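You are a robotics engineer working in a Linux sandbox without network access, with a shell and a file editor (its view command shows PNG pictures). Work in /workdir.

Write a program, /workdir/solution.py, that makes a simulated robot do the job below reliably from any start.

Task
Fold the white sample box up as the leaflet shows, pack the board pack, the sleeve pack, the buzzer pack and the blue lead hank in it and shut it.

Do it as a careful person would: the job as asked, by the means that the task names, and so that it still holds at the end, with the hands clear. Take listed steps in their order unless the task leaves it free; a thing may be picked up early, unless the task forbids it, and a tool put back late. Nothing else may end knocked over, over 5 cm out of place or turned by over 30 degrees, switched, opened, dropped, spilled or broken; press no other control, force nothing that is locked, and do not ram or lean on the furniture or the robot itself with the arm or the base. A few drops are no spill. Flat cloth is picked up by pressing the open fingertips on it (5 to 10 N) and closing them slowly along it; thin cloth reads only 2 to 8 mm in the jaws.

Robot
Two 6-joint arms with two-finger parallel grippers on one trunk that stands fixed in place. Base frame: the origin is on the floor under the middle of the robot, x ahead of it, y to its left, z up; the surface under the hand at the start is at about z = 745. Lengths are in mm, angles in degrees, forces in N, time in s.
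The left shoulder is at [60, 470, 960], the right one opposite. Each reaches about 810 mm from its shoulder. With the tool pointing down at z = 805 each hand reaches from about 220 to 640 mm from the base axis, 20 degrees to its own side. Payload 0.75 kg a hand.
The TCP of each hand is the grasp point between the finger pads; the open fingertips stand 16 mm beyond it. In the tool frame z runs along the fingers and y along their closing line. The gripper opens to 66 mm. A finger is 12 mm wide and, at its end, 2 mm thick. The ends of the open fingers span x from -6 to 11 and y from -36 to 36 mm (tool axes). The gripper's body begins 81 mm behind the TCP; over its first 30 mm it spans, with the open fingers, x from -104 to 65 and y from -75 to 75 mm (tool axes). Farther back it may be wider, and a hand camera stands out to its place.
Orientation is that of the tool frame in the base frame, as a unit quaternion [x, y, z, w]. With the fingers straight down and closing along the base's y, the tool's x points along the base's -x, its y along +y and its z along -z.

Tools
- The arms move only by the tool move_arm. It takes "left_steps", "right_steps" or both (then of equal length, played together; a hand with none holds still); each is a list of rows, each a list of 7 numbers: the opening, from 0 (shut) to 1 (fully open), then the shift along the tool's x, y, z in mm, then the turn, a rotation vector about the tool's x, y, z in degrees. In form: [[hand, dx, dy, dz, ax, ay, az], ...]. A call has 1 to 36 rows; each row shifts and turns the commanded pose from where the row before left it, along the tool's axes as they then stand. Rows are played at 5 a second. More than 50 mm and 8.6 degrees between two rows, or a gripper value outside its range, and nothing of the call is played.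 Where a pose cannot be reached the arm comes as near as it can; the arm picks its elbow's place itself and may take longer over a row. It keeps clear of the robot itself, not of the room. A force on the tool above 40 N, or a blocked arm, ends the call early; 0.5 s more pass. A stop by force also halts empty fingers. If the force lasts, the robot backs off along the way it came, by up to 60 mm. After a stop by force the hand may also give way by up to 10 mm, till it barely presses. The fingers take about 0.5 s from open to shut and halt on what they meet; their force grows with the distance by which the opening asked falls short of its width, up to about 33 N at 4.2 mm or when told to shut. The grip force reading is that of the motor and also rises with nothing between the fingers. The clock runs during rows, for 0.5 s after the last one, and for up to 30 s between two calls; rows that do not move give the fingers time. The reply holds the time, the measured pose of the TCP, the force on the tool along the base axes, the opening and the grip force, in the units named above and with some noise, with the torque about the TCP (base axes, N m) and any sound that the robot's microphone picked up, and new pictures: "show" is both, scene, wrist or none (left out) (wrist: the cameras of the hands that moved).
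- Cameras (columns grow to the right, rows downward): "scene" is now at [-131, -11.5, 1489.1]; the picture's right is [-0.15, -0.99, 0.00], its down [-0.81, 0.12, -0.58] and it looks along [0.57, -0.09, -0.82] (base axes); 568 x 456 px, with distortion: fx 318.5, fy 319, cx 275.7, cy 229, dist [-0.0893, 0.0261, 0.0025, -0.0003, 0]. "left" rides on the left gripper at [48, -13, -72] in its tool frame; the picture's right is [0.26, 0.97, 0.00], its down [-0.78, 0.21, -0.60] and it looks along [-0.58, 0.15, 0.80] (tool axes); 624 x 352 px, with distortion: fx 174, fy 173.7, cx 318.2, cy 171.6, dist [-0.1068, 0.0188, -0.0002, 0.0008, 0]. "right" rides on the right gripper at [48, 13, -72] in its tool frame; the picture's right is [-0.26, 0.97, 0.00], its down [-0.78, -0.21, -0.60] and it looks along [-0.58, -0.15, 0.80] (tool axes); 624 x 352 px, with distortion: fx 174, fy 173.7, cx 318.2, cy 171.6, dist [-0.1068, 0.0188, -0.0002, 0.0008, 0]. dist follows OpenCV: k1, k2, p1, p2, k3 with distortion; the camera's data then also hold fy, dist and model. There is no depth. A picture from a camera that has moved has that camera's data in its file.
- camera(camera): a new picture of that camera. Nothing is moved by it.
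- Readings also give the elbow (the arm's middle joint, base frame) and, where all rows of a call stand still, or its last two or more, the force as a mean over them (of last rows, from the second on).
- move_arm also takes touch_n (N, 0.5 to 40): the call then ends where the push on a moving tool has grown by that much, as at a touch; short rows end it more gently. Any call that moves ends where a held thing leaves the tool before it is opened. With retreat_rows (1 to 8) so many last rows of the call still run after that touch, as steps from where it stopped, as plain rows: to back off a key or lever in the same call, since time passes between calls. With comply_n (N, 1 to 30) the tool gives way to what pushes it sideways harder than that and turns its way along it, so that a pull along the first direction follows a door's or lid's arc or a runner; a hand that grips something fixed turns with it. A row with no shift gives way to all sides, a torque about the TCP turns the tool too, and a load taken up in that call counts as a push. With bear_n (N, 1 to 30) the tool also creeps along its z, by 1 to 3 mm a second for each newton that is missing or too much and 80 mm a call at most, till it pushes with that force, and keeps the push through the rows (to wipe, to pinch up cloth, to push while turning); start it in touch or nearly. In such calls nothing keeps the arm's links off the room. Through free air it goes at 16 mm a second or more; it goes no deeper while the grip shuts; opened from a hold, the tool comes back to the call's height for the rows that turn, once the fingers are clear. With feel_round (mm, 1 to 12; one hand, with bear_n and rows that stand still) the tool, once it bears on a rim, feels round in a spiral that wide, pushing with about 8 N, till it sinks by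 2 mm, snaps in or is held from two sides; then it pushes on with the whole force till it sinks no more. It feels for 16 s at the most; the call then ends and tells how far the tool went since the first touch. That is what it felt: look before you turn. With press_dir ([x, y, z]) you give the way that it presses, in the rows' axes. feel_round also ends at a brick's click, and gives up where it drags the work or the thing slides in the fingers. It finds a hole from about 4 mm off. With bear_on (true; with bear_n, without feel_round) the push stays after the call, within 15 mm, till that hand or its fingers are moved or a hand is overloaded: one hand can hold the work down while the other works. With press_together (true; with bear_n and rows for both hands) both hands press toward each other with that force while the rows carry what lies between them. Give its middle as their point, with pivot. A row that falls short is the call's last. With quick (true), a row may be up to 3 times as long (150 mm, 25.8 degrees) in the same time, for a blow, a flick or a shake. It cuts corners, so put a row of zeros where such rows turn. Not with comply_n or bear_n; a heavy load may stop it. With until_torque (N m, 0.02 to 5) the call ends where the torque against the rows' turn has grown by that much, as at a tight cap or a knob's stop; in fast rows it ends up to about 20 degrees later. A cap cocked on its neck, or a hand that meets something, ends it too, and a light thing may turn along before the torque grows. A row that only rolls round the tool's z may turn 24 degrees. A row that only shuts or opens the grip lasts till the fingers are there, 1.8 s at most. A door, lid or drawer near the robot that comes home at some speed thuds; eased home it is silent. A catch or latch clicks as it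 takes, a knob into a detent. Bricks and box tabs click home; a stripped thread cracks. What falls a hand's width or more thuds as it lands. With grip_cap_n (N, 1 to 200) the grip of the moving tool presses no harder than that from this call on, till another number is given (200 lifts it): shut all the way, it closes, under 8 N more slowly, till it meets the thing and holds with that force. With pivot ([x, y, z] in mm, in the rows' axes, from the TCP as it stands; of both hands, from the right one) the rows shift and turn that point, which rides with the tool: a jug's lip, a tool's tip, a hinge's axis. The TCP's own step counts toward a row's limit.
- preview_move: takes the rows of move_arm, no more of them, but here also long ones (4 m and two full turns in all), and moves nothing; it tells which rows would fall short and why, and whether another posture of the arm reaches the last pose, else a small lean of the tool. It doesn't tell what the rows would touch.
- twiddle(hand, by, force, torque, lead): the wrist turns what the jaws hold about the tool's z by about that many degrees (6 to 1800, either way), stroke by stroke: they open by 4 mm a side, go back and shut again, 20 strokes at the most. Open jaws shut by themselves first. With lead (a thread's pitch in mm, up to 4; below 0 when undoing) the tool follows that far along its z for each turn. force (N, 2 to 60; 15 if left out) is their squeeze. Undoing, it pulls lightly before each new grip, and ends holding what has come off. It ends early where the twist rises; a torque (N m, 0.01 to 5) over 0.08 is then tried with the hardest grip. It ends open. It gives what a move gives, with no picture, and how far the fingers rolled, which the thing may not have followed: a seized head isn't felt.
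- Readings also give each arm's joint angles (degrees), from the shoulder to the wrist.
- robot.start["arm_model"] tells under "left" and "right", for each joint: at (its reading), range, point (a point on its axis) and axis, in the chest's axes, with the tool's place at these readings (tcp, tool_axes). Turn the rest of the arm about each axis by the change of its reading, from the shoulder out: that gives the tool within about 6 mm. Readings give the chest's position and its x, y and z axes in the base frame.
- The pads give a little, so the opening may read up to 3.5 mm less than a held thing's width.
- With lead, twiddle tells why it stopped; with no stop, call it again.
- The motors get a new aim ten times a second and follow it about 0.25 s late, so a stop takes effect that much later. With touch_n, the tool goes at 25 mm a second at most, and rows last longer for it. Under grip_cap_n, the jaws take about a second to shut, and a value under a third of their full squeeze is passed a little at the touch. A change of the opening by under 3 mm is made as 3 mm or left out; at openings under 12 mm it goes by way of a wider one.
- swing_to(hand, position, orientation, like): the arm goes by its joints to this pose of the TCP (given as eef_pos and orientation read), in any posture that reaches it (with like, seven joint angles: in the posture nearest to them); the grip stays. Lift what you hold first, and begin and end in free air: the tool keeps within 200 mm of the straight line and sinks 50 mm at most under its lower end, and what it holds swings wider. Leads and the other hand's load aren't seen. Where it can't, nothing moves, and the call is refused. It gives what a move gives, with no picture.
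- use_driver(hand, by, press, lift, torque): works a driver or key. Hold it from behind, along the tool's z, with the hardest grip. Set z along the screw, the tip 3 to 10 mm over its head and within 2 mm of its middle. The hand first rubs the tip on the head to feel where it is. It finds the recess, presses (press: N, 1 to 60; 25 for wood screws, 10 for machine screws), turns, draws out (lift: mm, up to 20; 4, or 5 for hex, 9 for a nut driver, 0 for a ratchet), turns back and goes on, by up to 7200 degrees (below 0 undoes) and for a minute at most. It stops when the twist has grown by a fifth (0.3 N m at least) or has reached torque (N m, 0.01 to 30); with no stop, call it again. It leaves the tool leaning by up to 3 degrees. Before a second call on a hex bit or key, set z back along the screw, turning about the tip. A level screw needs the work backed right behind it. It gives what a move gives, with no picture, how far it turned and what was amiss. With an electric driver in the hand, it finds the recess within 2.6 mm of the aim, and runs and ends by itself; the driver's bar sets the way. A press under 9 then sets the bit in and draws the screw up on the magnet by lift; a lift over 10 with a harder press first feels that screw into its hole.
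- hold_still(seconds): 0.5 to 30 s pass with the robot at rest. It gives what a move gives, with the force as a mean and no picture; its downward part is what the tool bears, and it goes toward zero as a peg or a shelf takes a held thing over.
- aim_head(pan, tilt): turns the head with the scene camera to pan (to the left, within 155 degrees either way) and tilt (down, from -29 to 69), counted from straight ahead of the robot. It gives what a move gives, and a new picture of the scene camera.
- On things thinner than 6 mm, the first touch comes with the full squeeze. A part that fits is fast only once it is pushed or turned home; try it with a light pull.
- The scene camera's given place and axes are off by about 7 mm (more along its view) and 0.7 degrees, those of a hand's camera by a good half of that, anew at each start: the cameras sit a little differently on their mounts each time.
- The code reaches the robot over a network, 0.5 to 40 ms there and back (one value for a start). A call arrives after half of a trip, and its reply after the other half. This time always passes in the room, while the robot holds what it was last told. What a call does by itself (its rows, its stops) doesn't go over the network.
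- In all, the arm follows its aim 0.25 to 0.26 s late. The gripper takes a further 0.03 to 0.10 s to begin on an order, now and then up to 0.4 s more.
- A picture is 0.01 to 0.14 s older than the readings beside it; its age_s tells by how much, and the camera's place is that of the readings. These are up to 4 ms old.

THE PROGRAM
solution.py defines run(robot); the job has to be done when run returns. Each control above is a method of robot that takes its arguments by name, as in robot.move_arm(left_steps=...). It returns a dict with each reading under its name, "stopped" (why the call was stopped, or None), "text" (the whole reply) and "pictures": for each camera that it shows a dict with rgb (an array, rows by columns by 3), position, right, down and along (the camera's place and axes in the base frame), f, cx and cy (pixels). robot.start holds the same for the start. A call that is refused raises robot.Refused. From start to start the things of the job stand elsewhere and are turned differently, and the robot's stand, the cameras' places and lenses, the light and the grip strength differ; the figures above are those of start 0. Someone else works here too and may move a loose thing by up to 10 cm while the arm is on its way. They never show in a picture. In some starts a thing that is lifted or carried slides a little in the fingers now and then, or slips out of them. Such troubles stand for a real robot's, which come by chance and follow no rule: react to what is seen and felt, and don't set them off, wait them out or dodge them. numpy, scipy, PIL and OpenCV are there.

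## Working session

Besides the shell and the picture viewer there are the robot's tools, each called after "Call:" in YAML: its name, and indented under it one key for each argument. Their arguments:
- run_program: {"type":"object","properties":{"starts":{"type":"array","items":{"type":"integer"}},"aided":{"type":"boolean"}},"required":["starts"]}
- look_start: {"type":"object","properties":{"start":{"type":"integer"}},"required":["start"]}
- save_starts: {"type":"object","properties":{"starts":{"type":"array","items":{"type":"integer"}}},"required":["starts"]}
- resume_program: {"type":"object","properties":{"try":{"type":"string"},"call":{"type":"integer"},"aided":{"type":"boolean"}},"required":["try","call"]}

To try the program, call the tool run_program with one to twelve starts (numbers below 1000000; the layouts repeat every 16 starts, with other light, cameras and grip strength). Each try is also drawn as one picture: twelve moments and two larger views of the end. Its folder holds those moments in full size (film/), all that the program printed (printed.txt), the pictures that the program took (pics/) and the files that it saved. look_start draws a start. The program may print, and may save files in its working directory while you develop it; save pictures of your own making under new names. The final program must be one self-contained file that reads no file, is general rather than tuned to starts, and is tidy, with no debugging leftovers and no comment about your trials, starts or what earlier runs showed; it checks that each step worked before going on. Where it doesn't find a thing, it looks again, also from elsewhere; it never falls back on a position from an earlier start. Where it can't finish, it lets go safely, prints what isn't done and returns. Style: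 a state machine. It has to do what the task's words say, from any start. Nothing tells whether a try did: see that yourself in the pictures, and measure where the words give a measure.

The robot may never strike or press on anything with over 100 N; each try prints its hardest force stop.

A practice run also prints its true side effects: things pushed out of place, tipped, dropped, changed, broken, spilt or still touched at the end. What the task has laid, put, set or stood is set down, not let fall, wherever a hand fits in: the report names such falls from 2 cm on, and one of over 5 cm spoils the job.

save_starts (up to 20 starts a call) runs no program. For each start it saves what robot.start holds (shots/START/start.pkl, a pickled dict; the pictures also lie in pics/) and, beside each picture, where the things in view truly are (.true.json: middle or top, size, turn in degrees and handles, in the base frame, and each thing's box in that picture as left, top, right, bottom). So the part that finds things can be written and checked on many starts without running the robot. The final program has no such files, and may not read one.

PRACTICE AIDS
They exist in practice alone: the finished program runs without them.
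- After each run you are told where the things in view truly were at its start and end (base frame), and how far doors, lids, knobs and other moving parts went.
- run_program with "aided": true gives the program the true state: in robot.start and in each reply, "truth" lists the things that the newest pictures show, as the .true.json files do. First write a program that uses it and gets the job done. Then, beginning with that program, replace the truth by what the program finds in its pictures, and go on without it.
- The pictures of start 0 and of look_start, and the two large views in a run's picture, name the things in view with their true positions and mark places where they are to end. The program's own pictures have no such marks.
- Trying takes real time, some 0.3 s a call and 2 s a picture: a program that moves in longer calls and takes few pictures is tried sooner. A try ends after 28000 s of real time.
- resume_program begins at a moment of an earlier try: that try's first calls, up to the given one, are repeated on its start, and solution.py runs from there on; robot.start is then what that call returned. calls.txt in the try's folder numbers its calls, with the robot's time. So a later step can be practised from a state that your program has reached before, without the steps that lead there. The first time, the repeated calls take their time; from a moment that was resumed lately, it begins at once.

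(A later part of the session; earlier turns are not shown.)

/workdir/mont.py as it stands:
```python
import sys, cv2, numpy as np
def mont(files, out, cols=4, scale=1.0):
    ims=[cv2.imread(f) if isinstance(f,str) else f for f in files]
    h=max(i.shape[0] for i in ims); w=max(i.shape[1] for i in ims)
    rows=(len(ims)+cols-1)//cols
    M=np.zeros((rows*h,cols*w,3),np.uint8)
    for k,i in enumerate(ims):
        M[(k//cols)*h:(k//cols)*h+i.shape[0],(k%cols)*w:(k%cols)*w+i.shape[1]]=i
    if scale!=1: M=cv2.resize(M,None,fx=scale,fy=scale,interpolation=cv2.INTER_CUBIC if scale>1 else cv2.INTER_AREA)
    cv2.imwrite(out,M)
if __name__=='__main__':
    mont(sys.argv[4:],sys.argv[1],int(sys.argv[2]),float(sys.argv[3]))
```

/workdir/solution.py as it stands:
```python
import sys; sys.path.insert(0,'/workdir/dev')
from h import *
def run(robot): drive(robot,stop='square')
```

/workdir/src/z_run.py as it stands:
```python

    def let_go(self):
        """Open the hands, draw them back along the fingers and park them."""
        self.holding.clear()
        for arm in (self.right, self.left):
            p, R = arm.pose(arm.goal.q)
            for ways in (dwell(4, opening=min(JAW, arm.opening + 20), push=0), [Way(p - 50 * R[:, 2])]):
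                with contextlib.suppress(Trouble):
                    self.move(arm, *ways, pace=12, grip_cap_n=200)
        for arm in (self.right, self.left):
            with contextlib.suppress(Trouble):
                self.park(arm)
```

```bash
cd /workdir && cat dev/ops.py dev/exp37.py dev/exp38.py
```

```text
from h import *
def hold(S,a,X,Y,z,y,F=15,opening=40,height=110):
    S.travel(a,S.W(X,Y,14),S.T(z,y=y),opening=opening,height=height)
    S.move(a,Way(S.W(X,Y,5)),Way(push=V(0,0,-F)),pace=4)
def lift(S,a,h=25):
    p=a.where(); S.move(a,Way(p,push=0),Way(p+EZ*h),pace=10)
def slide(S,a,x,y,yaw,F=8):
    """a presses on the box"""
    b=S.belief['box'].copy(); p,R=a.pose(a.goal.q); p=p+R@TIP; Q=rz(rad(yaw)-b[2]); to=V(x,y,0)+Q@(p-V(b[0],b[1],0))
    S.move(a,Way(push=V(0,0,-F)+.35*F*unit(to-p)),Way(to,Q@R),Way(push=V(0,0,-F)),pace=10,swing=3); S.rep(a,'slid')
    if isinstance(S,Dry): S.belief.x[S.belief.at['box'][:3]]=x,y,rad(yaw)
    S.look('scene'); S.sync()
def duo(S,a,st,o,**k):
    """the other hand counters the level part of the push"""
    g=o.goal; S.play({a:st,o:[g._replace(push=V(*(-.5*s.push[:2]),g.push[2])) for s in st]},**k)
def side(S,s,over=132,al=.25,be=.3,Y=10,wait=20):
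    L,R=(S.left,S.right)[::s]; W=S.W; M=S.M
    A=S.T((-s*al,-s*be,-1),y=(-s,0,0)); FT=V(-6,-33,16)
    S.travel(L,W(s*147,Y,12),A,tip=FT,opening=66)
    S.move(L,Way(W(s*146,Y,0)),Way(push=V(0,0,-4)),tip=FT,pace=4); S.rep(L,'down'); z0=S.B(L.where(FT))[2]
    P=lambda a,r=51.5,d=0: W(s*(86.5+r*np.cos(a)+d*np.sin(a)),Y,z0+r*np.sin(a)-d*np.cos(a))
    F=lambda a,N,T: M@V(-s*(N*np.cos(a)+T*np.sin(a)),0,T*np.cos(a)-N*np.sin(a))
    duo(S,L,L.line([Way(W(s*146,Y,z0),push=V(0,0,-1)),Way(P(0)),Way(push=F(0,3,-1)),Way(push=F(0,6,-1))],FT,pace=4),R); S.rep(L,'edge')
    duo(S,L,L.line([Way(P(a),push=F(a,6,min(1,a*4))) for a in rad(np.arange(2,29,4.3))],FT),R); S.rep(L,'lift')
    duo(S,L,L.line([Way(P(rad(25),56),push=0),Way(W(s*146,Y,14)),Way(W(s*145,Y,z0+3))],FT,pace=6),R); S.rep(L,'let')
    FT=FT-V(0,0,9)
    st=L.line([Way(P(rad(12)))],FT,pace=4)
    st+=L.line([Way(P(a),push=F(a,3*np.cos(a),1)) for a in rad(np.arange(15,51,7))],FT,start=st[-1])
    FT=FT+V(0,0,9)
    st+=L.line([Way(P(rad(70),38,1.5),push=F(rad(70),0,1.5))],FT,pace=5,start=st[-1])
    FT=V(-6,-15,16)
    st+=L.line([Way(P(rad(70),38,1.5),opening=30)],FT,pace=10,start=st[-1])
    st+=L.line([Way(P(a,38,1.5),push=F(a,0,2)) for a in rad(np.linspace(80,over,7))],FT,start=st[-1])
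    duo(S,L,st,R); S.rep(L,'over')
    S.robot.hold_still(seconds=wait); S.rep(L,'held')
    duo(S,L,L.line([Way(P(a,38,1.5),push=0) for a in rad(np.linspace(over,68,6))]+[Way(W(s*108,Y,75))],FT),R); S.rep(L,'free')
    S.set(**{'rs' if s>0 else 'ls':80})
def ear(S,s,e,over=147,wait=12):
    L=S.left; W=S.W; name=('l','r')[s>0]+('f','b')[e>0]+'e'
    def ways(flip,angles):
        out=[]
        for a in rad(angles):
            d=S.M@V(-s*np.sin(a),e*np.cos(a),0); out.append(Way(W(86.5*s,75.8*e,28)+d*(32 if flip<0 else 43),tool(-EZ,x=flip*d)))
        return out
    for flip in (-1,1):
        try:
            w=ways(flip,np.linspace(0,over,20)); st=L.line(w,start=L.goal._replace(q=S.best(L,w[0].point,w[0].axes)),swing=8); break
        except Trouble: pass
    else: raise Trouble('no flip')
    w0=ways(flip,[-8])[0]; S.travel(L,w0.point,w0.axes,opening=56,height=75)
    S.move(L,Way(opening=0),Way(),Way(),Way(),*w,swing=8)
    S.robot.hold_still(seconds=wait); S.rep(L,name+' held'); S.set(**{name:85})
    S.move(L,*ways(flip,np.linspace(over,88,9)),Way(opening=20),Way(),Way(),Way(ways(flip,[88])[0].point+EZ*45),swing=8); S.sync()

class Pinch:
    def __init__(s,S,a,c,u,r,be=0.,flip=1):
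        s.S,s.a,s.r,s.flip=S,a,r,flip; s.c=S.W(*c,3); s.u=S.M@V(*u,0); s.ax=np.cross(s.u,EZ)
        away=s.ax*np.sign(s.ax@(s.c-shoulder(a.hand)))
        s.R0=tool(-EZ+be*away,y=flip*s.u); s.cx=-6*np.sign(s.R0[2,0]) if be>.05 else 0
    def tip(s,w): return V(s.cx,-s.flip*w/2,16)
    def R(s,phi): return turn(s.ax*rad(phi))@s.R0
    def steps(s,rows,pace=5):
        """rows: d,z,phi,w,asked opening,down force[,inward force]"""
        st=[]
        for d,z,phi,w,o,F,*H in rows:
            st+=s.a.line([Way(s.c-s.u*d+EZ*(z+2*np.sin(rad(max(0,phi)))),s.R(phi),o,V(0,0,-F)-s.u*sum(H))],s.tip(w),pace=pace,swing=6.5,start=st[-1] if st else None)
        return st
    def go(s,rows,msg,pace=5,**k): s.S.play({s.a:s.steps(rows,pace)},**k); s.S.rep(s.a,msg)
    def w(s,d,phi,h=0): return d*np.cos(rad(phi))+np.sqrt(s.r**2-min(s.r,d*np.sin(rad(phi))+h)**2)
    def d(s,w,phi,h=0): return min(np.arange(-8,30,.2),key=lambda d:abs(s.w(d,phi,h)-w))
    def rebase(s,d):
        p=s.a.where(s.tip(s.a.opening)); e=p+s.u*d-s.c; e[2]=0; s.c=s.c+e; return e
def fold(S,a,c,u,r,be,flip,N=11,F=17,over=137,wait=25,end=82,D=2,strokes=3):
    H=2
    def again(phi,h,d2,F):
        w=a.opening; d=P.d(w,phi,h); P.rebase(d); print('d',d)
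        return [(d,1,phi,w+2,w+3,0),(d,5,phi,w+3,w+3,0),(min(d,d2-3),6,phi,66,66,0),(d2-3,6,-2,66,66,0),(d2,5,-2,66,66,0),(d2,0,-2,66,66,0),(d2,0,-2,66,66,F)]
    for k in range(5):
        P=Pinch(S,a,c,u,r,be,flip); d=66-r-4
        S.travel(a,P.c-P.u*d+EZ*12,P.R(-2.6),tip=P.tip(66),opening=66,height=70 if k==0 else 12)
        P.go([(d,0,-2.6,66,66,0),(d,0,-2.6,66,66,F)]+[(d+x,0,-2.6,62,r-3,F,H) for x in (0,1,1,1,1,1,1)],'squeeze',pace=4,grip_cap_n=N)
        d=P.d(a.opening,0); P.rebase(d); ph=(-2,-1.2,0,2,5,9,13,17,21)
        P.go([(d+D*(i+1)/len(ph),0,p,P.w(d,p),r-3,F,H) for i,p in enumerate(ph)],'one')
        if a.opening<r-1.5 and not isinstance(S,Dry):
            P.go([(d,2,21,r,r,0),(d,14,10,66,66,0)],'failed'); S.sync(); continue
        h=r*np.sin(rad(7)); d=66-r-3
        P.go(again(21,0,d,F)+[(d+x,0,-2,P.w(d,0,h),r-3,F,H) for x in (0,1,1,1,1,1)],'squeeze',pace=8,grip_cap_n=8)
        d=P.d(a.opening,0,h); P.rebase(d); ph=np.linspace(1,52,11)
        P.go([(d+D*(i+1)/len(ph),0,p,P.w(d,p,h),r-10,F,H) for i,p in enumerate(ph)],'two',pace=8)
        if a.opening>r-8 or isinstance(S,Dry): break
        P.go([(d,3,52,r,r,0),(d,14,10,66,66,0)],'failed'); S.sync()
    d=10
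    P.go(again(52,h,d,7),'back',pace=8)
    P.go([(2+(d-2)*w/66,0,0,w,w-3,7) for w in np.linspace(60,3,10)]+[(2,0,0,3,0,7)]*2,'close',pace=8,grip_cap_n=25)
    P.rebase(2)
    P.go([(2,0,over-90,3,0,7)],'over')
    S.robot.hold_still(seconds=wait); S.rep(a,'held')
    e=end-90
    P.go([(2,0,e,3,0,4),(6,3,e,20,20,0),(6,3,e,20,20,0),(6,65,0,30,30,0)],'free',pace=15,grip_cap_n=200); S.look('scene'); S.sync()

def carry(S,a,x,y,yaw):
    """a grips the box"""
    b=S.belief['box'].copy(); p,R=a.pose(a.goal.q); p=p+R@TIP; Q=rz(rad(yaw)-b[2]); to=V(x,y,0)+Q@(p-V(b[0],b[1],0))
    S.move(a,Way(to,Q@R),pace=12,swing=3,show='scene'); S.rep(a,'carried')
    if isinstance(S,Dry): S.belief.x[S.belief.at['box'][:3]]=x,y,rad(yaw)
    S.sync()
def path(a,rows,pace=10,swing=5):
    st=[]
    for p,R,o,F,tip in rows: st+=a.line([Way(p,R,o,F)],tip,pace,swing,st[-1] if st else None)
    return st

def overfold(S,s,over=153,wait=22,flip=None,be=.1):
    L=S.left; W=S.W; r=36; flip=flip or s
    P=lambda a:W(s*(86.5+r*np.cos(rad(a))+1.5*np.sin(rad(a))),10,1.5+r*np.sin(rad(a))-1.5*np.cos(rad(a)))
    F=lambda a,T:S.M@V(-s*T*np.sin(rad(a)),0,T*np.cos(rad(a)))
    g=np.arcsin((S.B(P(over))[2]-3)/68)
    A=lambda g:S.T((s*np.sin(g),-be,-np.cos(g)),y=(flip*s,0,0)); tip=V(0,33*flip,16)
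    S.travel(L,W(s*122,10,30),A(0),tip=tip,opening=66,height=70)
    S.move(L,Way(P(70)),*[Way(P(a),A(g*min(1,(a-70)/50)),push=F(a,a/35)) for a in range(80,131,10)],Way(P(140),push=F(140,5)),Way(P(over),push=F(160,9)),Way(push=F(165,14)),Way(),Way(),tip=tip,pace=6); S.rep(L,'over')
    S.robot.hold_still(seconds=wait); S.rep(L,'held')
    S.move(L,*[Way(P(a),push=0) for a in range(150,79,-10)],Way(W(s*110,10,80),A(0)),tip=tip,pace=10,show='scene'); S.rep(L,'free'); S.sync()
    S.set(**{'rs' if s>0 else 'ls':90})
def front(S,X=10):
    L,R,b=S.left,S.right,S.belief; W=S.W
    p,A=L.pose(L.goal.q); p=p+A@TIP
    lean=lambda g:S.T((0,np.sin(rad(g)),-np.cos(rad(g))),x=(-1,0,0))
    S.travel(R,W(-10,-200,14),lean(40),opening=0,height=70)
    S.move(L,Way(p+EZ*30,turn(S.M@EX*rad(-5))@A),pace=8)
    S.move(R,Way(W(-10,-182,10)),pace=8); S.rep(R,'under')
    S.play({R:R.line([Way(W(-10,-170,18)),Way(W(-5,-150,30))],pace=4),L:L.line([Way(p,A)],pace=4)}); S.rep(R,'ramp')
    S.move(R,Way(W(0,-125,36)),Way(W(10,-105,40)),Way(W(10,-83,40),push=S.M@V(0,3,0)),pace=8); S.rep(R,'up')
    S.move(R,Way(W(10,-200,40),push=0),Way(W(10,-300,80))); carry(S,L,385,25,0)
def roll(S,X=10):
    L,R,b=S.left,S.right,S.belief; W=S.W
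    lean=lambda g:S.T((0,np.sin(rad(g)),-np.cos(rad(g))),x=(-1,0,0))
    S.move(R,Way(W(X,-160,40)),Way(W(X,-125,30)),Way(W(X,-83,40)),pace=10); S.rep(R,'again')
    def at(th,r,g,w,F=4):
        t=rad(th); n=V(0,np.cos(t),-np.sin(t))
        return W(X,-76+r*np.sin(t),52+r*np.cos(t))-S.M@n*4.5,lean(g),w,S.M@n*F,V(0,w/2,16)
    S.play({R:path(R,[at(0,15,40,0),at(15,30,40,0),at(35,36,30,0),at(60,36,20,20),at(75,36,12,40),at(90,36,8,50)],8)}); S.rep(R,'over')
    S.play({R:path(R,[at(105,36,4,50,5),at(120,36,0,47,6),at(135,36,0,40,7)],8)}); S.rep(R,'down')
    S.play({R:path(R,[at(150,36,0,30,5),at(165,36,0,20,2),(W(X,-75.8,17),lean(0),0,0,TIP)]+[(None,None,0,0,TIP)]*3,8)}); S.rep(R,'pinch')

def frame(S,name,pitch=0,**ang):
    b=S.belief; a=b['creases'].copy()
    for k,v in ang.items(): a[CREASES.index(k.replace('_',' '))]=rad(v)
    R,t=panel_frames(b['box'],a)[name]; Q=turn(S.M@EX*rad(pitch)); c=S.W(0,-80.5,0)
    return Q@R,c+Q@(t-c)
def on(F,p,z,x,**k): return Way(F[0]@V(*p)+F[1],F[0]@tool(V(*z),x=V(*x)),**k)
def both(S,a,wa,o,wo,**k):
    A,B=a.line(wa,**k),o.line(wo,**k); n=max(len(A),len(B))
    f=lambda L:[L[int(np.ceil((i+1)*len(L)/n))-1] for i in range(n)]
    S.play({a:f(A),o:f(B)})
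def front_grip(S,pitch=0,X=0,z=20,**k): return on(frame(S,'floor',pitch),(X,-75.7,z),(.2,0,-1),(-1,0,0),**k)
def wing(S,s,back,lid,P=20,over=155,cone=20,wait=15,r=31):
    L=S.left; name=('left','right')[s>0]+'_wing'; c=rad(cone); z=V(-s*np.sin(c),-np.cos(c),0)
    w=lambda a,d=0,**k:on(frame(S,name.replace('_',' '),P,back=back,lid=lid,**{name:a}),V(s*(82+r),242,0)-z*d,z,(-s,0,0),**k)
    S.set(bw=back,lid=lid); w0=w(0,50); S.travel(L,w0.point,w0.axes,opening=66,height=240); S.move(S.right,*[front_grip(S,p) for p in np.linspace(0,P,6)])
    S.move(L,w(0),show='wrist'); S.rep(L,'at wing')
    S.move(L,Way(opening=0),*[Way()]*5,*[w(a) for a in np.linspace(0,over,22)],swing=8,show='both'); S.rep(L,'twisted')
    S.robot.hold_still(seconds=wait); S.rep(L,'held'); S.set(**{name[0]+'w':90})
    S.move(L,*[w(a) for a in np.linspace(over,90,9)],Way(opening=30),Way(),Way(),Way(),w(90,60),swing=8,show='scene'); S.rep(L,'free'); S.move(S.right,*[front_grip(S,p) for p in np.linspace(P,0,6)])

def lidpush(S,be,la,F=0,FA=0,back=0):
    b,a=rad(be),rad(be+la); H=V(79+51.2*np.cos(b),1.5+51.2*np.sin(b)); d=V(np.cos(a),np.sin(a)); n=V(d[1],-d[0])
    A=V(79+32*np.cos(b)+1.5*np.sin(b),1.5+32*np.sin(b)-1.5*np.cos(b))
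    s=min(np.arange(40,70,.25),key=lambda s:abs(norm(H+d*s+1.5*n-A)-66)); B=H+d*s+1.5*n
    g=max(rad(28),np.arctan2(A[0]-B[0],B[1]-A[1])); z=V(-np.cos(g),-np.sin(g)); c=B+33*V(np.sin(g),-np.cos(g))-z*back
    return Way(S.W(0,*c),S.T((0,*z),x=(-1,0,0)),66,S.M@V(0,*(-n*F-V(FA,0))))
def jaws(S,U,Lo,F=0,D=0,dy=0):
    U,Lo=V(*U),V(*Lo); y=unit(U-Lo); return Way(S.W(0,*(U+Lo)/2+[dy,0]),S.T((0,y[1],-y[0]),x=(-1,0,0)),min(66,norm(U-Lo)),S.M@V(0,F,-D))
def closing(S):
    L,R,b=S.left,S.right,S.belief; W=S.W
    lean=lambda g:S.T((0,np.sin(rad(g)),-np.cos(rad(g))),x=(-1,0,0))
    S.move(R,Way(opening=30),Way(),Way(),Way(W(0,-76,75)),Way(W(0,-100,60),lean(45),0),Way(),Way(W(0,-90,38)),Way(W(0,-82,38)),pace=10); S.rep(R,'stop')
    w=lidpush(S,42,13,back=70); S.travel(L,V(*w.point[:2],TABLE+240)+S.M@V(0,60,0),w.axes,opening=66,height=240)
    S.move(L,Way(w.point+S.M@V(0,60,0)),w,lidpush(S,42,13,back=5),free=True); S.rep(L,'behind')
    S.move(L,*[lidpush(S,42+48*k,13+22*k,2*k) for k in np.linspace(0,1,12)],*[lidpush(S,90,l,3,1.5*(66-l)/31) for l in np.linspace(35,66,10)],show='scene'); S.rep(L,'66')
    S.move(R,Way(W(0,-130,42)),Way(W(0,-135,140),lean(20)),jaws(S,(-38,145),(-104,145)),jaws(S,(-38,106),(-103,95),0,1),pace=15,show='scene'); S.rep(R,'on lid')
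def shut(S):
    L,R,b=S.left,S.right,S.belief; W=S.W
    A=S.T((0,-1,-1),x=(-1,0,0))
    S.move(L,Way(W(0,85,80),A,66,0),Way(W(0,100,75),A,0),Way(),Way(W(0,90,46)),Way(W(0,80,46)),pace=8,show='scene'); S.rep(L,'backstop')
    S.move(R,*[jaws(S,U,Lo,F,.5) for U,Lo,F in (((-35,106),(-92,95),0),((-33,106),(-82,92),0),((-30,106),(-74,88),.5),((-28,106),(-66,84),1),((-28,106),(-62,81),1.5))],pace=4,show='scene'); S.rep(R,'push')
    for U,Lo in (((-31,96),(-63,71)),((-34,84),(-66,59))):
        S.move(R,jaws(S,U,Lo,1.5,1),pace=4,show='scene'); S.rep(R,'down')
    S.move(R,jaws(S,(-36,76),(-76,60),0,1.5),jaws(S,(-40,70),(-86,64),0,2),jaws(S,(-42,54),(-88,60),0,6),pace=4,show='both'); S.rep(R,'home')
    S.robot.hold_still(seconds=25); S.rep(R,'held')
    S.move(L,Way(W(0,140,70)),pace=10,show='scene'); S.rep(L,'left off')
    S.move(R,Way(push=0),Way(W(0,-100,120)),Way(W(0,-170,120)),pace=10,show='both'); S.rep(R,'off')
    S.robot.hold_still(seconds=30); S.look('scene'); S.rep(R,'end')
import sys; sys.path.insert(0,'/workdir/dev')
from ops import *
@guard
def run(S):
    L,R,b=S.left,S.right,S.belief; W=S.W; X=10
    S.sync(); S.set(fw=90,top=85,inn=95,lw=0)
    g=front_grip(S); S.travel(R,g.point,g.axes,opening=40,height=80); S.move(R,Way(opening=0),Way(),Way(),Way()); S.rep(R,'grip')
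    S.move(L,Way(opening=30),Way(),Way(),Way(W(-86.5,60,90)))
    P=30; fx=-1
    f=lambda p,back,lid,flap=0,d=0,**k:on(frame(S,'flap',p,back=back,lid=lid,flap=flap),(0,295+d,0),(0,-1,0),(fx,0,0),**k)
    w=f(P,-6,-4,d=55); S.travel(L,w.point,w.axes,opening=66,height=140)
    S.move(R,*[front_grip(S,p) for p in np.linspace(0,P,9)],show='both'); S.rep(R,'pitched')
    S.move(L,f(P,-6,-4),show='wrist'); S.move(L,Way(opening=0),*[Way()]*5); S.rep(L,'flap')
    K=np.linspace(0,1,22)
    both(S,L,[f(P*max(0,1-2*k),-6+94*k,-4+12*min(1,3*k)) for k in K],R,[front_grip(S,P*max(0,1-2*k)) for k in K],pace=30,swing=7); S.look('scene'); S.rep(L,'up')
    S.robot.hold_still(seconds=10); S.rep(L,'held')
    S.move(L,*[f(0,88-33*k,8+42*k) for k in np.linspace(0,1,8)],pace=30); S.robot.hold_still(seconds=3); S.rep(L,'lid')
    S.move(L,*[f(0,55-7*k,50-28*k) for k in np.linspace(0,1,6)],Way(opening=40),Way(),Way(),Way(),f(0,48,22,d=60),pace=30,show='scene'); S.rep(L,'free'); S.ck('lidup')
    t=S.robot.truth; bw,lid=(t['back wall']['now'],t['lid']['now']) if t else (48,22)
    carry(S,R,365,30,18); wing(S,1,bw,lid); carry(S,R,389,30,-5); wing(S,-1,bw,lid); S.ck('wings')
    g=lambda flap,d=0,back=bw,lid=lid:on(frame(S,'flap',back=back,lid=lid,flap=flap),(0,298+d,0),(0,-1,0),(fx,0,0))
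    w=g(0,50); S.travel(L,w.point,w.axes,opening=66,height=250)
    S.move(L,g(0),Way(opening=0),*[Way()]*5); S.rep(L,'flap')
    S.move(L,*[g(110*k,0,bw-18*k,lid-10*k) for k in np.linspace(0,1,16)],swing=8,show='both'); S.rep(L,'creased')
    S.move(L,*[g(110-55*k,0,bw-18+18*k,lid-10+10*k) for k in np.linspace(0,1,9)],Way(opening=40),Way(),Way(),Way(),g(55,50),swing=8,show='scene'); S.rep(L,'free'); S.ck('flap')
import sys; sys.path.insert(0,'/workdir/dev')
from ops import *
@guard
def run(S):
    L,R,b=S.left,S.right,S.belief; W=S.W; fx=-1
    bw,lid=44,13
    carry(S,R,365,30,18); wing(S,1,bw,lid); carry(S,R,389,30,-5); wing(S,-1,bw,lid); S.ck('wings')
    bw=42
    g=lambda flap,d=0,back=bw,lid=lid:on(frame(S,'flap',back=back,lid=lid,flap=flap),(0,298+d,0),(0,-1,0),(fx,0,0))
    w=g(0,50); S.travel(L,w.point,w.axes,opening=66,height=250)
    S.move(L,g(0),Way(opening=0),*[Way()]*5); S.rep(L,'flap')
    S.move(L,*[g(110*k,0,bw-12*k,lid) for k in np.linspace(0,1,16)],swing=8,show='both'); S.rep(L,'creased')
    S.move(L,*[g(110-55*k,0,bw-12+12*k,lid) for k in np.linspace(0,1,9)],Way(opening=40),Way(),Way(),Way(),g(55,50),swing=8,show='scene'); S.rep(L,'free'); S.ck('flap')
```

```bash
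cd /workdir && cat dev/h.py dev/dryrun.py; for r in 034 035 036 037 038; do echo "--- $r"; cat runs/${r}_*/solution.py; done; ls runs | tail -20
```

```text
# dev harness: executes src/*, adds logging, checkpoints and dry runs
import sys,pickle,glob,json,os,time,traceback,types
sys.path.insert(0,'/workdir/dev'); sys.path.insert(0,'/workdir')
for _f in sorted(glob.glob('/workdir/src/*.py')):
    if not _f.endswith('z_run.py'): _src=globals().get('_src','')+open(_f).read()
_src+=open('/workdir/src/z_run.py').read()
open('/tmp/all.py','w').write(_src); exec(compile(_src,'/tmp/all.py','exec'))
from mont import mont
np.set_printoptions(precision=1,suppress=True,linewidth=220)
TN={'left side':'ls','right side':'rs','left front ear':'lfe','right front ear':'rfe','left back ear':'lbe','right back ear':'rbe','front':'fw','top':'top','inner':'in','back':'bw','lid':'lid','left wing':'lw','right wing':'rw','flap':'flap'}
def cname(k): return {'front wall':'front','wall top':'top','inner wall':'inner','back wall':'back'}.get(k,k.replace('lid wing','wing').replace('lid flap','flap'))
LOG=[None]
def log(*a):
    if LOG[0] is None: print(*a)
    else: print(*a,file=LOG[0],flush=True)
class Spy:
    """wraps robot: counts calls, keeps the truth"""
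    def __init__(s,robot): s._r=robot; s.start=robot.start; s.n=0; s.truth={}; s.Refused=robot.Refused; s.t=0; s.fresh=set(); s.took(robot.start)
    def took(s,r):
        s.last=r; s.t=r.get('time',s.t); s.fresh=set()
        for t in r.get('truth',[]) or []:
            k=cname(t['name'].replace('white sample box','').strip() or 'box'); s.truth[k]=t; s.fresh.add(k)
        if r.get('heard'): log('   HEARD',s.n,r['heard'])
        return r
    def __getattr__(s,k):
        f=getattr(s._r,k)
        def g(**a):
            r=f(**a); s.n+=1; return s.took(r)
        return g
def truebox(spy):
    G={'right side':(86.5,0),'left side':(-86.5,0),'back':(0,79),'front':(0,-79),'box':(0,0)}; T=spy.truth
    ks=[k for k in G if k in spy.fresh]
    if len(ks)<3: return None
    A=np.array([G[k] for k in ks],float); B=np.array([T[k].get('pivot',T[k]['centre'])[:2] for k in ks])
    a=(A-A.mean(0))@[1,1j]; b=(B-B.mean(0))@[1,1j]; y=np.angle((b*a.conj()).sum())
    return np.r_[B.mean(0)-rz(y)[:2,:2]@A.mean(0),y]
def overlay(b,v,x=None,sc=2,full=False):
    x=b.x if x is None else x
    im=cv2.resize(v.rgb[...,::-1],None,fx=sc,fy=sc,interpolation=cv2.INTER_CUBIC)
    faces,pick,uv,n=b.contour(v,x)
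    P=lambda p:tuple(int(round(a*sc+(sc-1)/2)) for a in p)
    if full:
        for p in v.project(b.camera(v,x),b.rim(x,faces)): cv2.circle(im,P(p),0,(255,0,0),-1)
    if len(pick):
        off,found=b.find_edges(v,uv,n,2.5)
        for p,o,f in zip(uv,off,found): cv2.circle(im,P(p),1,(0,200,0) if f and abs(o)<1.2 else (0,0,255),-1)
    return im
def loadview(f,q=None):
    c=json.load(open(f[:-3]+'json')); c['rgb']=cv2.imread(f)[...,::-1].copy(); return View(f.split('_')[-1][:-4],c,q)
def records(path):
    with open(path,'rb') as fh:
        try:
            while 1: yield pickle.load(fh)
        except EOFError: pass
def rundir(r): return r if os.path.isdir(r) else sorted(glob.glob(f'/workdir/runs/{r}*'))[-1]
def views(run):
    """(picture number, view, belief before it, truth) of a run"""
    d=rundir(run); out={}
    for r in records(d+'/views.pkl'):
        b=Belief(); b.x,b.cov,b.backdrop=r['x'],r['cov'],r['backdrop']; out[r['n']]=(View(r['name'],{**r['pic'],'rgb':cv2.imdecode(r['png'],1)},r['q']),b,r['truth'])
    return out
PACKS={p.name:p for p in (BOARD,SLEEVE,BUZZER,HANK)}
def site():
    fr=[f for f in traceback.extract_stack() if f.filename.endswith('all.py') and f.name not in('move','play','travel','look','sight','locate','grip','wait','<listcomp>','<genexpr>','run')]
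    return f'{fr[-1].name}:{fr[-1].lineno}' if fr else 'exp'
_find_pack=find_pack
def find_pack(belief,view,pack,*a,**k):
    sp=_find_pack(belief,view,pack,*a,**k); t=SPY[0].truth.get(pack.name) if SPY else None
    log(f'    {pack.name[:6]} {sp.score:.2f} at',sp.point[:2],round(deg(sp.yaw)),*(('err',(sp.point-t['centre'])[:2],round((deg(sp.yaw)-t['yaw']+90)%180-90),'tilt',t['tilt'],'z',t['centre'][2]) if t and pack.name in SPY[0].fresh else ()))
    return sp
SPY=[]
class Dev(Job):
    def __init__(s,robot):
        super().__init__(Spy(robot)); SPY[:]=[s.robot]
    def play(s,plans,**k):
        try: super().play(plans,**k)
        finally:
            for a in plans: log(f'[{s.robot.n}] {site()} {a.hand[0]}',s.box.local(a.where(a.goal.tip)),'lag',a.lag()@s.box.axes,'o',a.opening,'F',V(*s.robot.last.get(a.hand+'_contact_force',[0]*3)).round())
    def look(s,name,aim=None):
        v=super().look(name,aim); r=s.robot; b=s.belief; pic={k:x for k,x in r.last['pictures'][name].items() if k!='rgb'}
        with open('views.pkl','ab') as f: pickle.dump(dict(n=r.n,name=name,pic=pic,png=cv2.imencode('.png',v.rgb)[1],q=v.q,x=b.x,cov=b.cov,backdrop=b.backdrop,truth={k:r.truth[k] for k in r.fresh}),f)
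        return v
    def report(s,tag):
        r,b=s.robot,s.belief; t=truebox(r); P=V(1,1,180/np.pi)
        log(f'[{r.n}] {site()} {tag}',b['place']*P,*(('err',(b['place']-t)*P) if t is not None else ()),
            ' '.join(f"{TN[k]}={b.angle(k):.0f}/{r.truth[k]['now']:.0f}" for k in CREASES if k in r.fresh and max(abs(r.truth[k]['now']),abs(b.angle(k)))>.8))
    def sight(s,camera,**k):
        v=super().sight(camera,**k); s.report(f'SEE {camera} {FITS[-1] if v else ("FAIL",TRIED[-4:])}'); return v
    def calibrate_arm(s,arm,target):
        n=len(FITS)
        try: super().calibrate_arm(arm,target)
        finally: b=s.belief; s.report(f'CAL {FITS[n:]} {deg(b[arm.hand+" joints"])} {b[arm.hand+" mount"][:3]} z {b["box"][3]:.1f} glare {b[arm.hand+" glare"]}')
    def peek(s,*cams):
        for c in cams or ('scene',): s.look(c); s.report('peek')
    def save(s,state):
        r=s.robot.hold_still(seconds=.5)
        d={k:v for k,v in vars(s).items() if k not in('robot','belief','arms','left','right','loose','spots','holding')}
        st=dict(state=state,key=(r['time'],*r['left_eef_pos'],*r['right_eef_pos']),x=s.belief.x,cov=s.belief.cov,backdrop=s.belief.backdrop,n=s.robot.n,truth=s.robot.truth,vars=d,
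                loose=[p.name for p in s.loose],spots={p.name:tuple(v) for p,v in s.spots.items()},holding=dict(s.holding),
                arms={h:dict(goal=tuple(a.goal),lean=a.lean,command=a.command,doubt=a.doubt) for h,a in s.arms.items()})
        with open('ck2.pkl','ab') as f: pickle.dump(st,f)
        log(f'== {state}: call {s.robot.n} t={r["time"]:.0f}')
    def load(s,st):
        b=s.belief; b.x,b.cov,b.backdrop=st['x'],st['cov'],st['backdrop']; s.robot.n=st['n']; s.robot.truth={**st['truth'],**s.robot.truth}; vars(s).update(st['vars'])
        s.loose=[PACKS[n] for n in st['loose']]; s.spots={PACKS[n]:Spot(*v) for n,v in st['spots'].items()}; s.holding=st['holding']
        for h,a in s.arms.items():
            d=st['arms'][h]; a.goal=Step(*d['goal']); a.lean,a.command,a.doubt=d['lean'],d['command'],d['doubt']
        return st['state']
    def restore(s):
        r=s.robot.start
        if r['time']==0: return 'survey'
        key=V(r['time'],*r['left_eef_pos'],*r['right_eef_pos'])
        for f in sorted(glob.glob('/workdir/runs/*/ck2.pkl'))[::-1]:
            for st in records(f):
                d=np.abs(V(*st['key'])-key)
                if d[0]<.06 and d[1:].max()<.8: return s.load(st)
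        raise SystemExit('no checkpoint')
FITS,TRIED=[],[]
_adopt,_fit=Belief.adopt,Belief.fit
def _a(s,f): FITS.append((f.good,f.bad)); _adopt(s,f)
def _f(s,*a,**k): f=_fit(s,*a,**k); TRIED.append((f.good,f.bad)); return f
Belief.adopt,Belief.fit=_a,_f
def drive(robot,stop='finished',first=None,troubles=2,cls=None):
    LOG[0]=open('log.txt','w'); j=(cls or Dev)(robot); state=j.restore(); state=first or state; t0=time.time(); n=0; trail=[]
    while state not in (stop,'finished'):
        try: new=getattr(j,state)(); trail.append(state); state=new
        except Trouble as e:
            m=f'TROUBLE in {state} call {j.robot.n}: {e} '+str([t.lineno for t in traceback.extract_tb(sys.exc_info()[2]) if t.filename.endswith('all.py')]); log(m); print(m); n+=1
            j.peek('scene','left','right'); j.let_go()
            if n>troubles: break
        except Exception: log(traceback.format_exc()); print(traceback.format_exc(-2)); break
        j.save(state)
    print('ended at',state,'t',round(j.robot.t),'calls',j.robot.n,'real',round(time.time()-t0))
    return j
# dry runs with a perfect world: python3 dev/dryrun.py LAYOUTS [stop]
import os; os.environ['OMP_NUM_THREADS']='1'
import h
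from h import *
from scipy.spatial import cKDTree
def _box(x,y,z,d=9):
    g=[np.linspace(a,b,max(2,int((b-a)/d)+1)) for a,b in (x,y,z)]; P=np.stack(np.meshgrid(*g,indexing='ij'),-1)
    m=np.ones(P.shape[:3],bool); m[1:-1,1:-1,1:-1]=False; return P[m]
import functools
@functools.lru_cache(None)
def hand_points(hand,opening):
    o=opening/2; F=[]
    for z in np.arange(16,-82,-6.):
        k=min(1,(16-z)/66); x0,x1=-6-42*k,6+(8 if z<-35 else 0); t=2+24*k
        for s in (1,-1): F+=[(x,s*(o+y),z) for x in np.linspace(x0,x1,5) for y in (0,t)]
    cy=-13*SIDE[hand]
    return dict(finger=np.array(F),rail=_box((-35,15),(-78,78),(-107,-81)),cam=_box((38,65),(cy-14,cy+14),(-96,-70)),mount=_box((-104,-35),(-25,25),(-135,-81)),body=_box((-35,15),(-25,25),(-215,-107)))
@functools.lru_cache(None)
def panel_grid(k):
    o=PANELS[k][3]; g=np.stack(np.meshgrid(np.arange(o[:,0].min(),o[:,0].max(),6),np.arange(o[:,1].min(),o[:,1].max(),6)),-1).reshape(-1,2)
    g=np.r_[g[[cv2.pointPolygonTest(o.astype('f4'),tuple(p),False)>=0 for p in g.tolist()]],RIM[RIM_PANEL==list(PANELS).index(k)][:,:2]]
    return np.c_[g,0*g[:,0]]
def clearances(rig,plans):
    n=max(map(len,plans.values())); CP={k:panel_grid(k)@R.T+t for k,(R,t) in rig.belief.frames().items()}
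    for p,sp in rig.spots.items(): CP[p.name[:6]]=_box((-p.length/2,p.length/2),(-p.width/2,p.width/2),(0,p.height))@rz(sp.yaw).T+sp.point
    names=np.concatenate([[k]*len(p) for k,p in CP.items()]); T=cKDTree(np.vstack(list(CP.values()))); worst={}
    def note(k,d): worst[k]=min(worst.get(k,1e9),d)
    for i in sorted(set(range(0,n,3))|{n-1}):
        cl={}
        for h,a in rig.arms.items():
            st=plans[a][((i+1)*len(plans[a])-1)//n] if a in plans else a.goal; p,R=a.pose(st.q,TCP)
            cl[h]={k:P@R.T+p for k,P in hand_points(h,round(st.opening)).items()}
            _,_,O,_=chain(h,st.q); fore=O[3]+np.linspace(0,1,12)[:,None]*(O[2]-O[3]); cl[h]['fore']=np.vstack([fore+30*d for d in np.r_[np.eye(3),-np.eye(3)]])
            if a in plans:
                m=np.minimum(st.q-LOW,HIGH-st.q); note(f'{h[0]} q{m.argmin()} limit',deg(m.min())*8); note(f'{h[0]} elbow',(deg(st.q[2])-12)*1.5); note(f'{h[0]} wrist sing',abs(deg(st.q[4]))*2)
                for k,P in cl[h].items():
                    if k!='finger':
                        d,j=T.query(P,distance_upper_bound=30)
                        if d.min()<30: note(f'{h[0]} {k}-{names[j[d.argmin()]]}',d.min())
                        note(f'{h[0]} {k}-table',P[:,2].min()-TABLE)
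                    Q=P[(P[:,1]>-10)&(P[:,2]<TABLE+310)]
                    if len(Q): note(f'{h[0]} {k}-leaflet',(rig.leaf+.3*(Q[:,2]-TABLE)-Q[:,0]).min())
                    note(f'{h[0]} {k}-platform',np.maximum(P[:,0]-170,P[:,2]-833).min())
        if norm(cl['left']['rail'][0]-cl['right']['rail'][0])<420:
            Tr=cKDTree(np.vstack(list(cl['right'].values()))); nr=np.concatenate([[k]*len(p) for k,p in cl['right'].items()])
            for k,P in cl['left'].items():
                d,j=Tr.query(P,distance_upper_bound=30)
                if d.min()<30: note(f'l {k}-r {nr[j[d.argmin()]]}',d.min())
    return {k:round(float(v)) for k,v in worst.items() if v<12}
TB=[(194,-448,554),(234,-324,618),(282,-316,670),(334,-368,715),(242,-368,610),(194,-432,574),(294,-324,670),(290,-480,666),(230,-424,626),(242,-432,626),(274,-336,650),(210,-408,590),(238,-376,605),(338,-320,722),(214,-392,554),(238,-440,600)]
class FakeRobot:
    Refused=KeyError
    def __init__(s,l): s.start=pickle.load(open(f'/workdir/shots/{l}/start.pkl','rb'))
    def __getattr__(s,k): return lambda **a:None
class Any(float):
    """an opening that passes every check"""
    def __lt__(s,o): return True
    def __gt__(s,o): return True
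class Dry(Job):
    def __init__(s,l):
        super().__init__(FakeRobot(l)); s.T={}; s.l=l; s.leaf=TB[l][2]; s.rows=0; s.strokes=0
        for c in ('left','right','scene'): s.T.update({t['name']:t for t in json.load(open(f'/workdir/shots/{l}/pics/000_{c}.true.json'))['things']})
        s.true={p:Spot(V(*s.T[p.name]['centre'][:2],TABLE),rad(s.T[p.name]['yaw']),1) for p in s.loose}
        h.find_table=lambda *a:TB[l]; h.find_pack=lambda b,v,p,*a,**k:s.true[p]
        s.belief.fit=lambda v,g=None:Fit(s.belief.x,s.belief.cov,100,0); s.first=True
    def take(s,r): pass
    def look(s,n):
        if VERB=='2' and n!='scene': print('   ',n,deg(s.arms[n].q).round())
        return True
    def wait(s,t): s.rows+=5*t
    def sight(s,camera,moved=0,guesses=({},),turns=0,aim=None):
        if s.first: t=s.T['white sample box']; s.belief.x[:3]=*t['centre'][:2],rad(t['yaw']); s.first=False
        g=dict(guesses[-1])
        for k in g:
            if k.endswith('side') and len(guesses)==5: g[k]=(0,15,32)[s.strokes%3]; s.strokes+=1
        s.belief.x[:]=s.belief.bent(g); return True
    def play(s,plans,**k):
        c=clearances(s,plans) if CHECK else {}; s.rows+=max(map(len,plans.values()))+2.5; w=site()
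        if c: print('  ',w,c)
        for a,st in plans.items():
            a.goal=st[-1]; a.q=a.goal.q; a.opening=min(66,2*abs(a.goal.tip[1])) or a.goal.opening or 2
        if 'grip_cap_n' in k and w.startswith('pick'): s.right.opening=s.cur.width
        if w.startswith('put'): s.right.opening=s.cur.width
        s.heard+='click'
    def grip(s,arm,low,high,what,rows=5,**o): super().grip(arm,-1,99,what,rows,**o); arm.opening=(low+high)/2
    def raise_side(s,k): p=super().raise_side(k); VERB and print('   side',k,p.lean,p.most); return p
    def pick(s,p): s.cur=p; return super().pick(p)
    def drag(s,p): super().drag(p); s.true[p]=s.spots[p]
    def put(s,p,held,point,yaw,*a,**k): super().put(p,held,point,yaw,*a,**k); s.true[p]=Spot(point,yaw,1); VERB=='3' and print('   put',p.name,point[:2],min(norm(point-o.point) for q,o in s.true.items() if q!=p).round())
CHECK=not os.environ.get('NOCHECK'); VERB=os.environ.get('VERB')
if __name__=='__main__':
    for l in (range(16) if sys.argv[1]=='all' else map(int,sys.argv[1].split(','))):
        j=Dry(l); state='survey'; print('layout',l); stop=sys.argv[2] if len(sys.argv)>2 else 'finished'; frm=sys.argv[3] if len(sys.argv)>3 else 'survey'; C=CHECK; CHECK=False
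        try:
            while state!=stop:
                if state==frm: CHECK=C
                state=getattr(j,state)()
        except Trouble as e: print('   TROUBLE',state,e,[t.lineno for t in traceback.extract_tb(sys.exc_info()[2]) if t.filename.endswith('all.py')])
        CHECK=C; VERB and print('   time',j.rows/5)
--- 034
import sys; sys.path.insert(0,'/workdir/dev')
from ops import *
@guard
def run(S):
    L,R,b=S.left,S.right,S.belief; W=S.W
    S.set(ls=73,rs=78)
    S.travel(L,W(90,0,24),S.T((0,0,-1),y=(1,0,0)),opening=44,height=70); S.move(L,Way(opening=0),Way(),Way(),Way(W(86.5,0,24))); carry(S,L,375,170,0)
    S.move(L,Way(opening=40),Way(),Way(),Way(W(90,0,90)))
    hold(S,R,-15,-180,(.25,.8,-1),(1,-.2,0),10,60)
    overfold(S,1); overfold(S,-1); S.ck('over')
    for s,e in ((1,1),(-1,1),(1,-1),(-1,-1)): ear(S,s,e)
    lift(S,R,60); S.travel(R,V(330,-200,900),DOWN)
    A=S.T((0,-.5,-1),x=(0,1,0))
    S.travel(L,W(-88,50,65),A,opening=44)
    S.move(L,Way(W(-88,28,26)),Way(opening=0),Way(),Way(),Way(W(-86.5,28,26)),pace=10); S.rep(L,'grip')
    carry(S,L,385,125,0); S.ck('held')
    front(S); S.ck('up'); roll(S); S.ck('front')
--- 035
import sys; sys.path.insert(0,'/workdir/dev')
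from ops import *
@guard
def run(S):
    L,R,b=S.left,S.right,S.belief; W=S.W; X=10
    roll(S); S.ck('pinch')
    S.robot.hold_still(seconds=3); S.rep(R,'3s')
    S.move(R,Way(push=V(0,0,-8)),Way(),Way()); S.rep(R,'8')
    S.move(R,Way(push=V(0,0,-16)),Way(),Way()); S.rep(R,'16')
    S.robot.hold_still(seconds=3); S.rep(R,'3s')
    S.move(R,Way(W(X,-75.8,8),push=V(0,0,-16)),Way(),Way(),pace=3,show='wrist'); S.rep(R,'16')
    S.move(R,Way(push=0),Way(opening=16),Way(),Way(),Way(),show='wrist'); S.rep(R,'open')
    S.move(R,Way(opening=25),Way(),Way(),Way(W(X,-75.8,90)),show='both'); S.rep(R,'free'); S.ck('front')
--- 036
import sys; sys.path.insert(0,'/workdir/dev')
from ops import *
@guard
def run(S):
    L,R,b=S.left,S.right,S.belief; W=S.W; X=10
    S.sync(); S.set(fw=90,top=75,inn=105)
    A=S.T((.25,.0,-1),x=(0,-1,0))
    A=S.T((0,.1,-1),x=(0,-1,0))
    S.travel(R,W(X,-74,65),A,opening=66,height=70)
    S.move(R,Way(W(X,-74,56)),Way(push=V(0,0,-6)),Way(),Way(),pace=4,show='wrist'); S.rep(R,'6')
    for F in (12,18,24):
        S.move(R,Way(push=V(0,0,-F)),Way(),Way()); S.rep(R,str(F))
    S.robot.hold_still(seconds=3); S.rep(R,'3s'); print(S.robot.last.get('text'))
    S.move(R,Way(push=0),Way(W(X,-74,90)),show='wrist'); S.rep(R,'free'); S.ck('pressed')
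--- 037
import sys; sys.path.insert(0,'/workdir/dev')
from ops import *
@guard
def run(S):
    L,R,b=S.left,S.right,S.belief; W=S.W; X=10
    S.sync(); S.set(fw=90,top=85,inn=95,lw=0)
    g=front_grip(S); S.travel(R,g.point,g.axes,opening=40,height=80); S.move(R,Way(opening=0),Way(),Way(),Way()); S.rep(R,'grip')
    S.move(L,Way(opening=30),Way(),Way(),Way(W(-86.5,60,90)))
    P=30; fx=-1
    f=lambda p,back,lid,flap=0,d=0,**k:on(frame(S,'flap',p,back=back,lid=lid,flap=flap),(0,295+d,0),(0,-1,0),(fx,0,0),**k)
    w=f(P,-6,-4,d=55); S.travel(L,w.point,w.axes,opening=66,height=140)
    S.move(R,*[front_grip(S,p) for p in np.linspace(0,P,9)],show='both'); S.rep(R,'pitched')
    S.move(L,f(P,-6,-4),show='wrist'); S.move(L,Way(opening=0),*[Way()]*5); S.rep(L,'flap')
    K=np.linspace(0,1,22)
    both(S,L,[f(P*max(0,1-2*k),-6+94*k,-4+12*min(1,3*k)) for k in K],R,[front_grip(S,P*max(0,1-2*k)) for k in K],pace=30,swing=7); S.look('scene'); S.rep(L,'up')
    S.robot.hold_still(seconds=10); S.rep(L,'held')
    S.move(L,*[f(0,88-33*k,8+42*k) for k in np.linspace(0,1,8)],pace=30); S.robot.hold_still(seconds=3); S.rep(L,'lid')
    S.move(L,*[f(0,55-7*k,50-28*k) for k in np.linspace(0,1,6)],Way(opening=40),Way(),Way(),Way(),f(0,48,22,d=60),pace=30,show='scene'); S.rep(L,'free'); S.ck('lidup')
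    t=S.robot.truth; bw,lid=(t['back wall']['now'],t['lid']['now']) if t else (48,22)
    carry(S,R,365,30,18); wing(S,1,bw,lid); carry(S,R,389,30,-5); wing(S,-1,bw,lid); S.ck('wings')
    g=lambda flap,d=0,back=bw,lid=lid:on(frame(S,'flap',back=back,lid=lid,flap=flap),(0,298+d,0),(0,-1,0),(fx,0,0))
    w=g(0,50); S.travel(L,w.point,w.axes,opening=66,height=250)
    S.move(L,g(0),Way(opening=0),*[Way()]*5); S.rep(L,'flap')
    S.move(L,*[g(110*k,0,bw-18*k,lid-10*k) for k in np.linspace(0,1,16)],swing=8,show='both'); S.rep(L,'creased')
    S.move(L,*[g(110-55*k,0,bw-18+18*k,lid-10+10*k) for k in np.linspace(0,1,9)],Way(opening=40),Way(),Way(),Way(),g(55,50),swing=8,show='scene'); S.rep(L,'free'); S.ck('flap')
--- 038
import sys; sys.path.insert(0,'/workdir/dev')
from ops import *
@guard
def run(S):
    L,R,b=S.left,S.right,S.belief; W=S.W; fx=-1
    bw,lid=44,13
    carry(S,R,365,30,18); wing(S,1,bw,lid); carry(S,R,389,30,-5); wing(S,-1,bw,lid); S.ck('wings')
    bw=42
    g=lambda flap,d=0,back=bw,lid=lid:on(frame(S,'flap',back=back,lid=lid,flap=flap),(0,298+d,0),(0,-1,0),(fx,0,0))
    w=g(0,50); S.travel(L,w.point,w.axes,opening=66,height=250)
    S.move(L,g(0),Way(opening=0),*[Way()]*5); S.rep(L,'flap')
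    S.move(L,*[g(110*k,0,bw-12*k,lid) for k in np.linspace(0,1,16)],swing=8,show='both'); S.rep(L,'creased')
    S.move(L,*[g(110-55*k,0,bw-12+12*k,lid) for k in np.linspace(0,1,9)],Way(opening=40),Way(),Way(),Way(),g(55,50),swing=8,show='scene'); S.rep(L,'free'); S.ck('flap')
026_start9
027_start9
028_start9
029_start9
030_start9
031_start9
032_start9
033_start9
034_start9
035_start9
036_start9
037_start9
038_start9
039_start9
040_start9
041_start9
042_start9
043_start0
043_start2
044_start2
```

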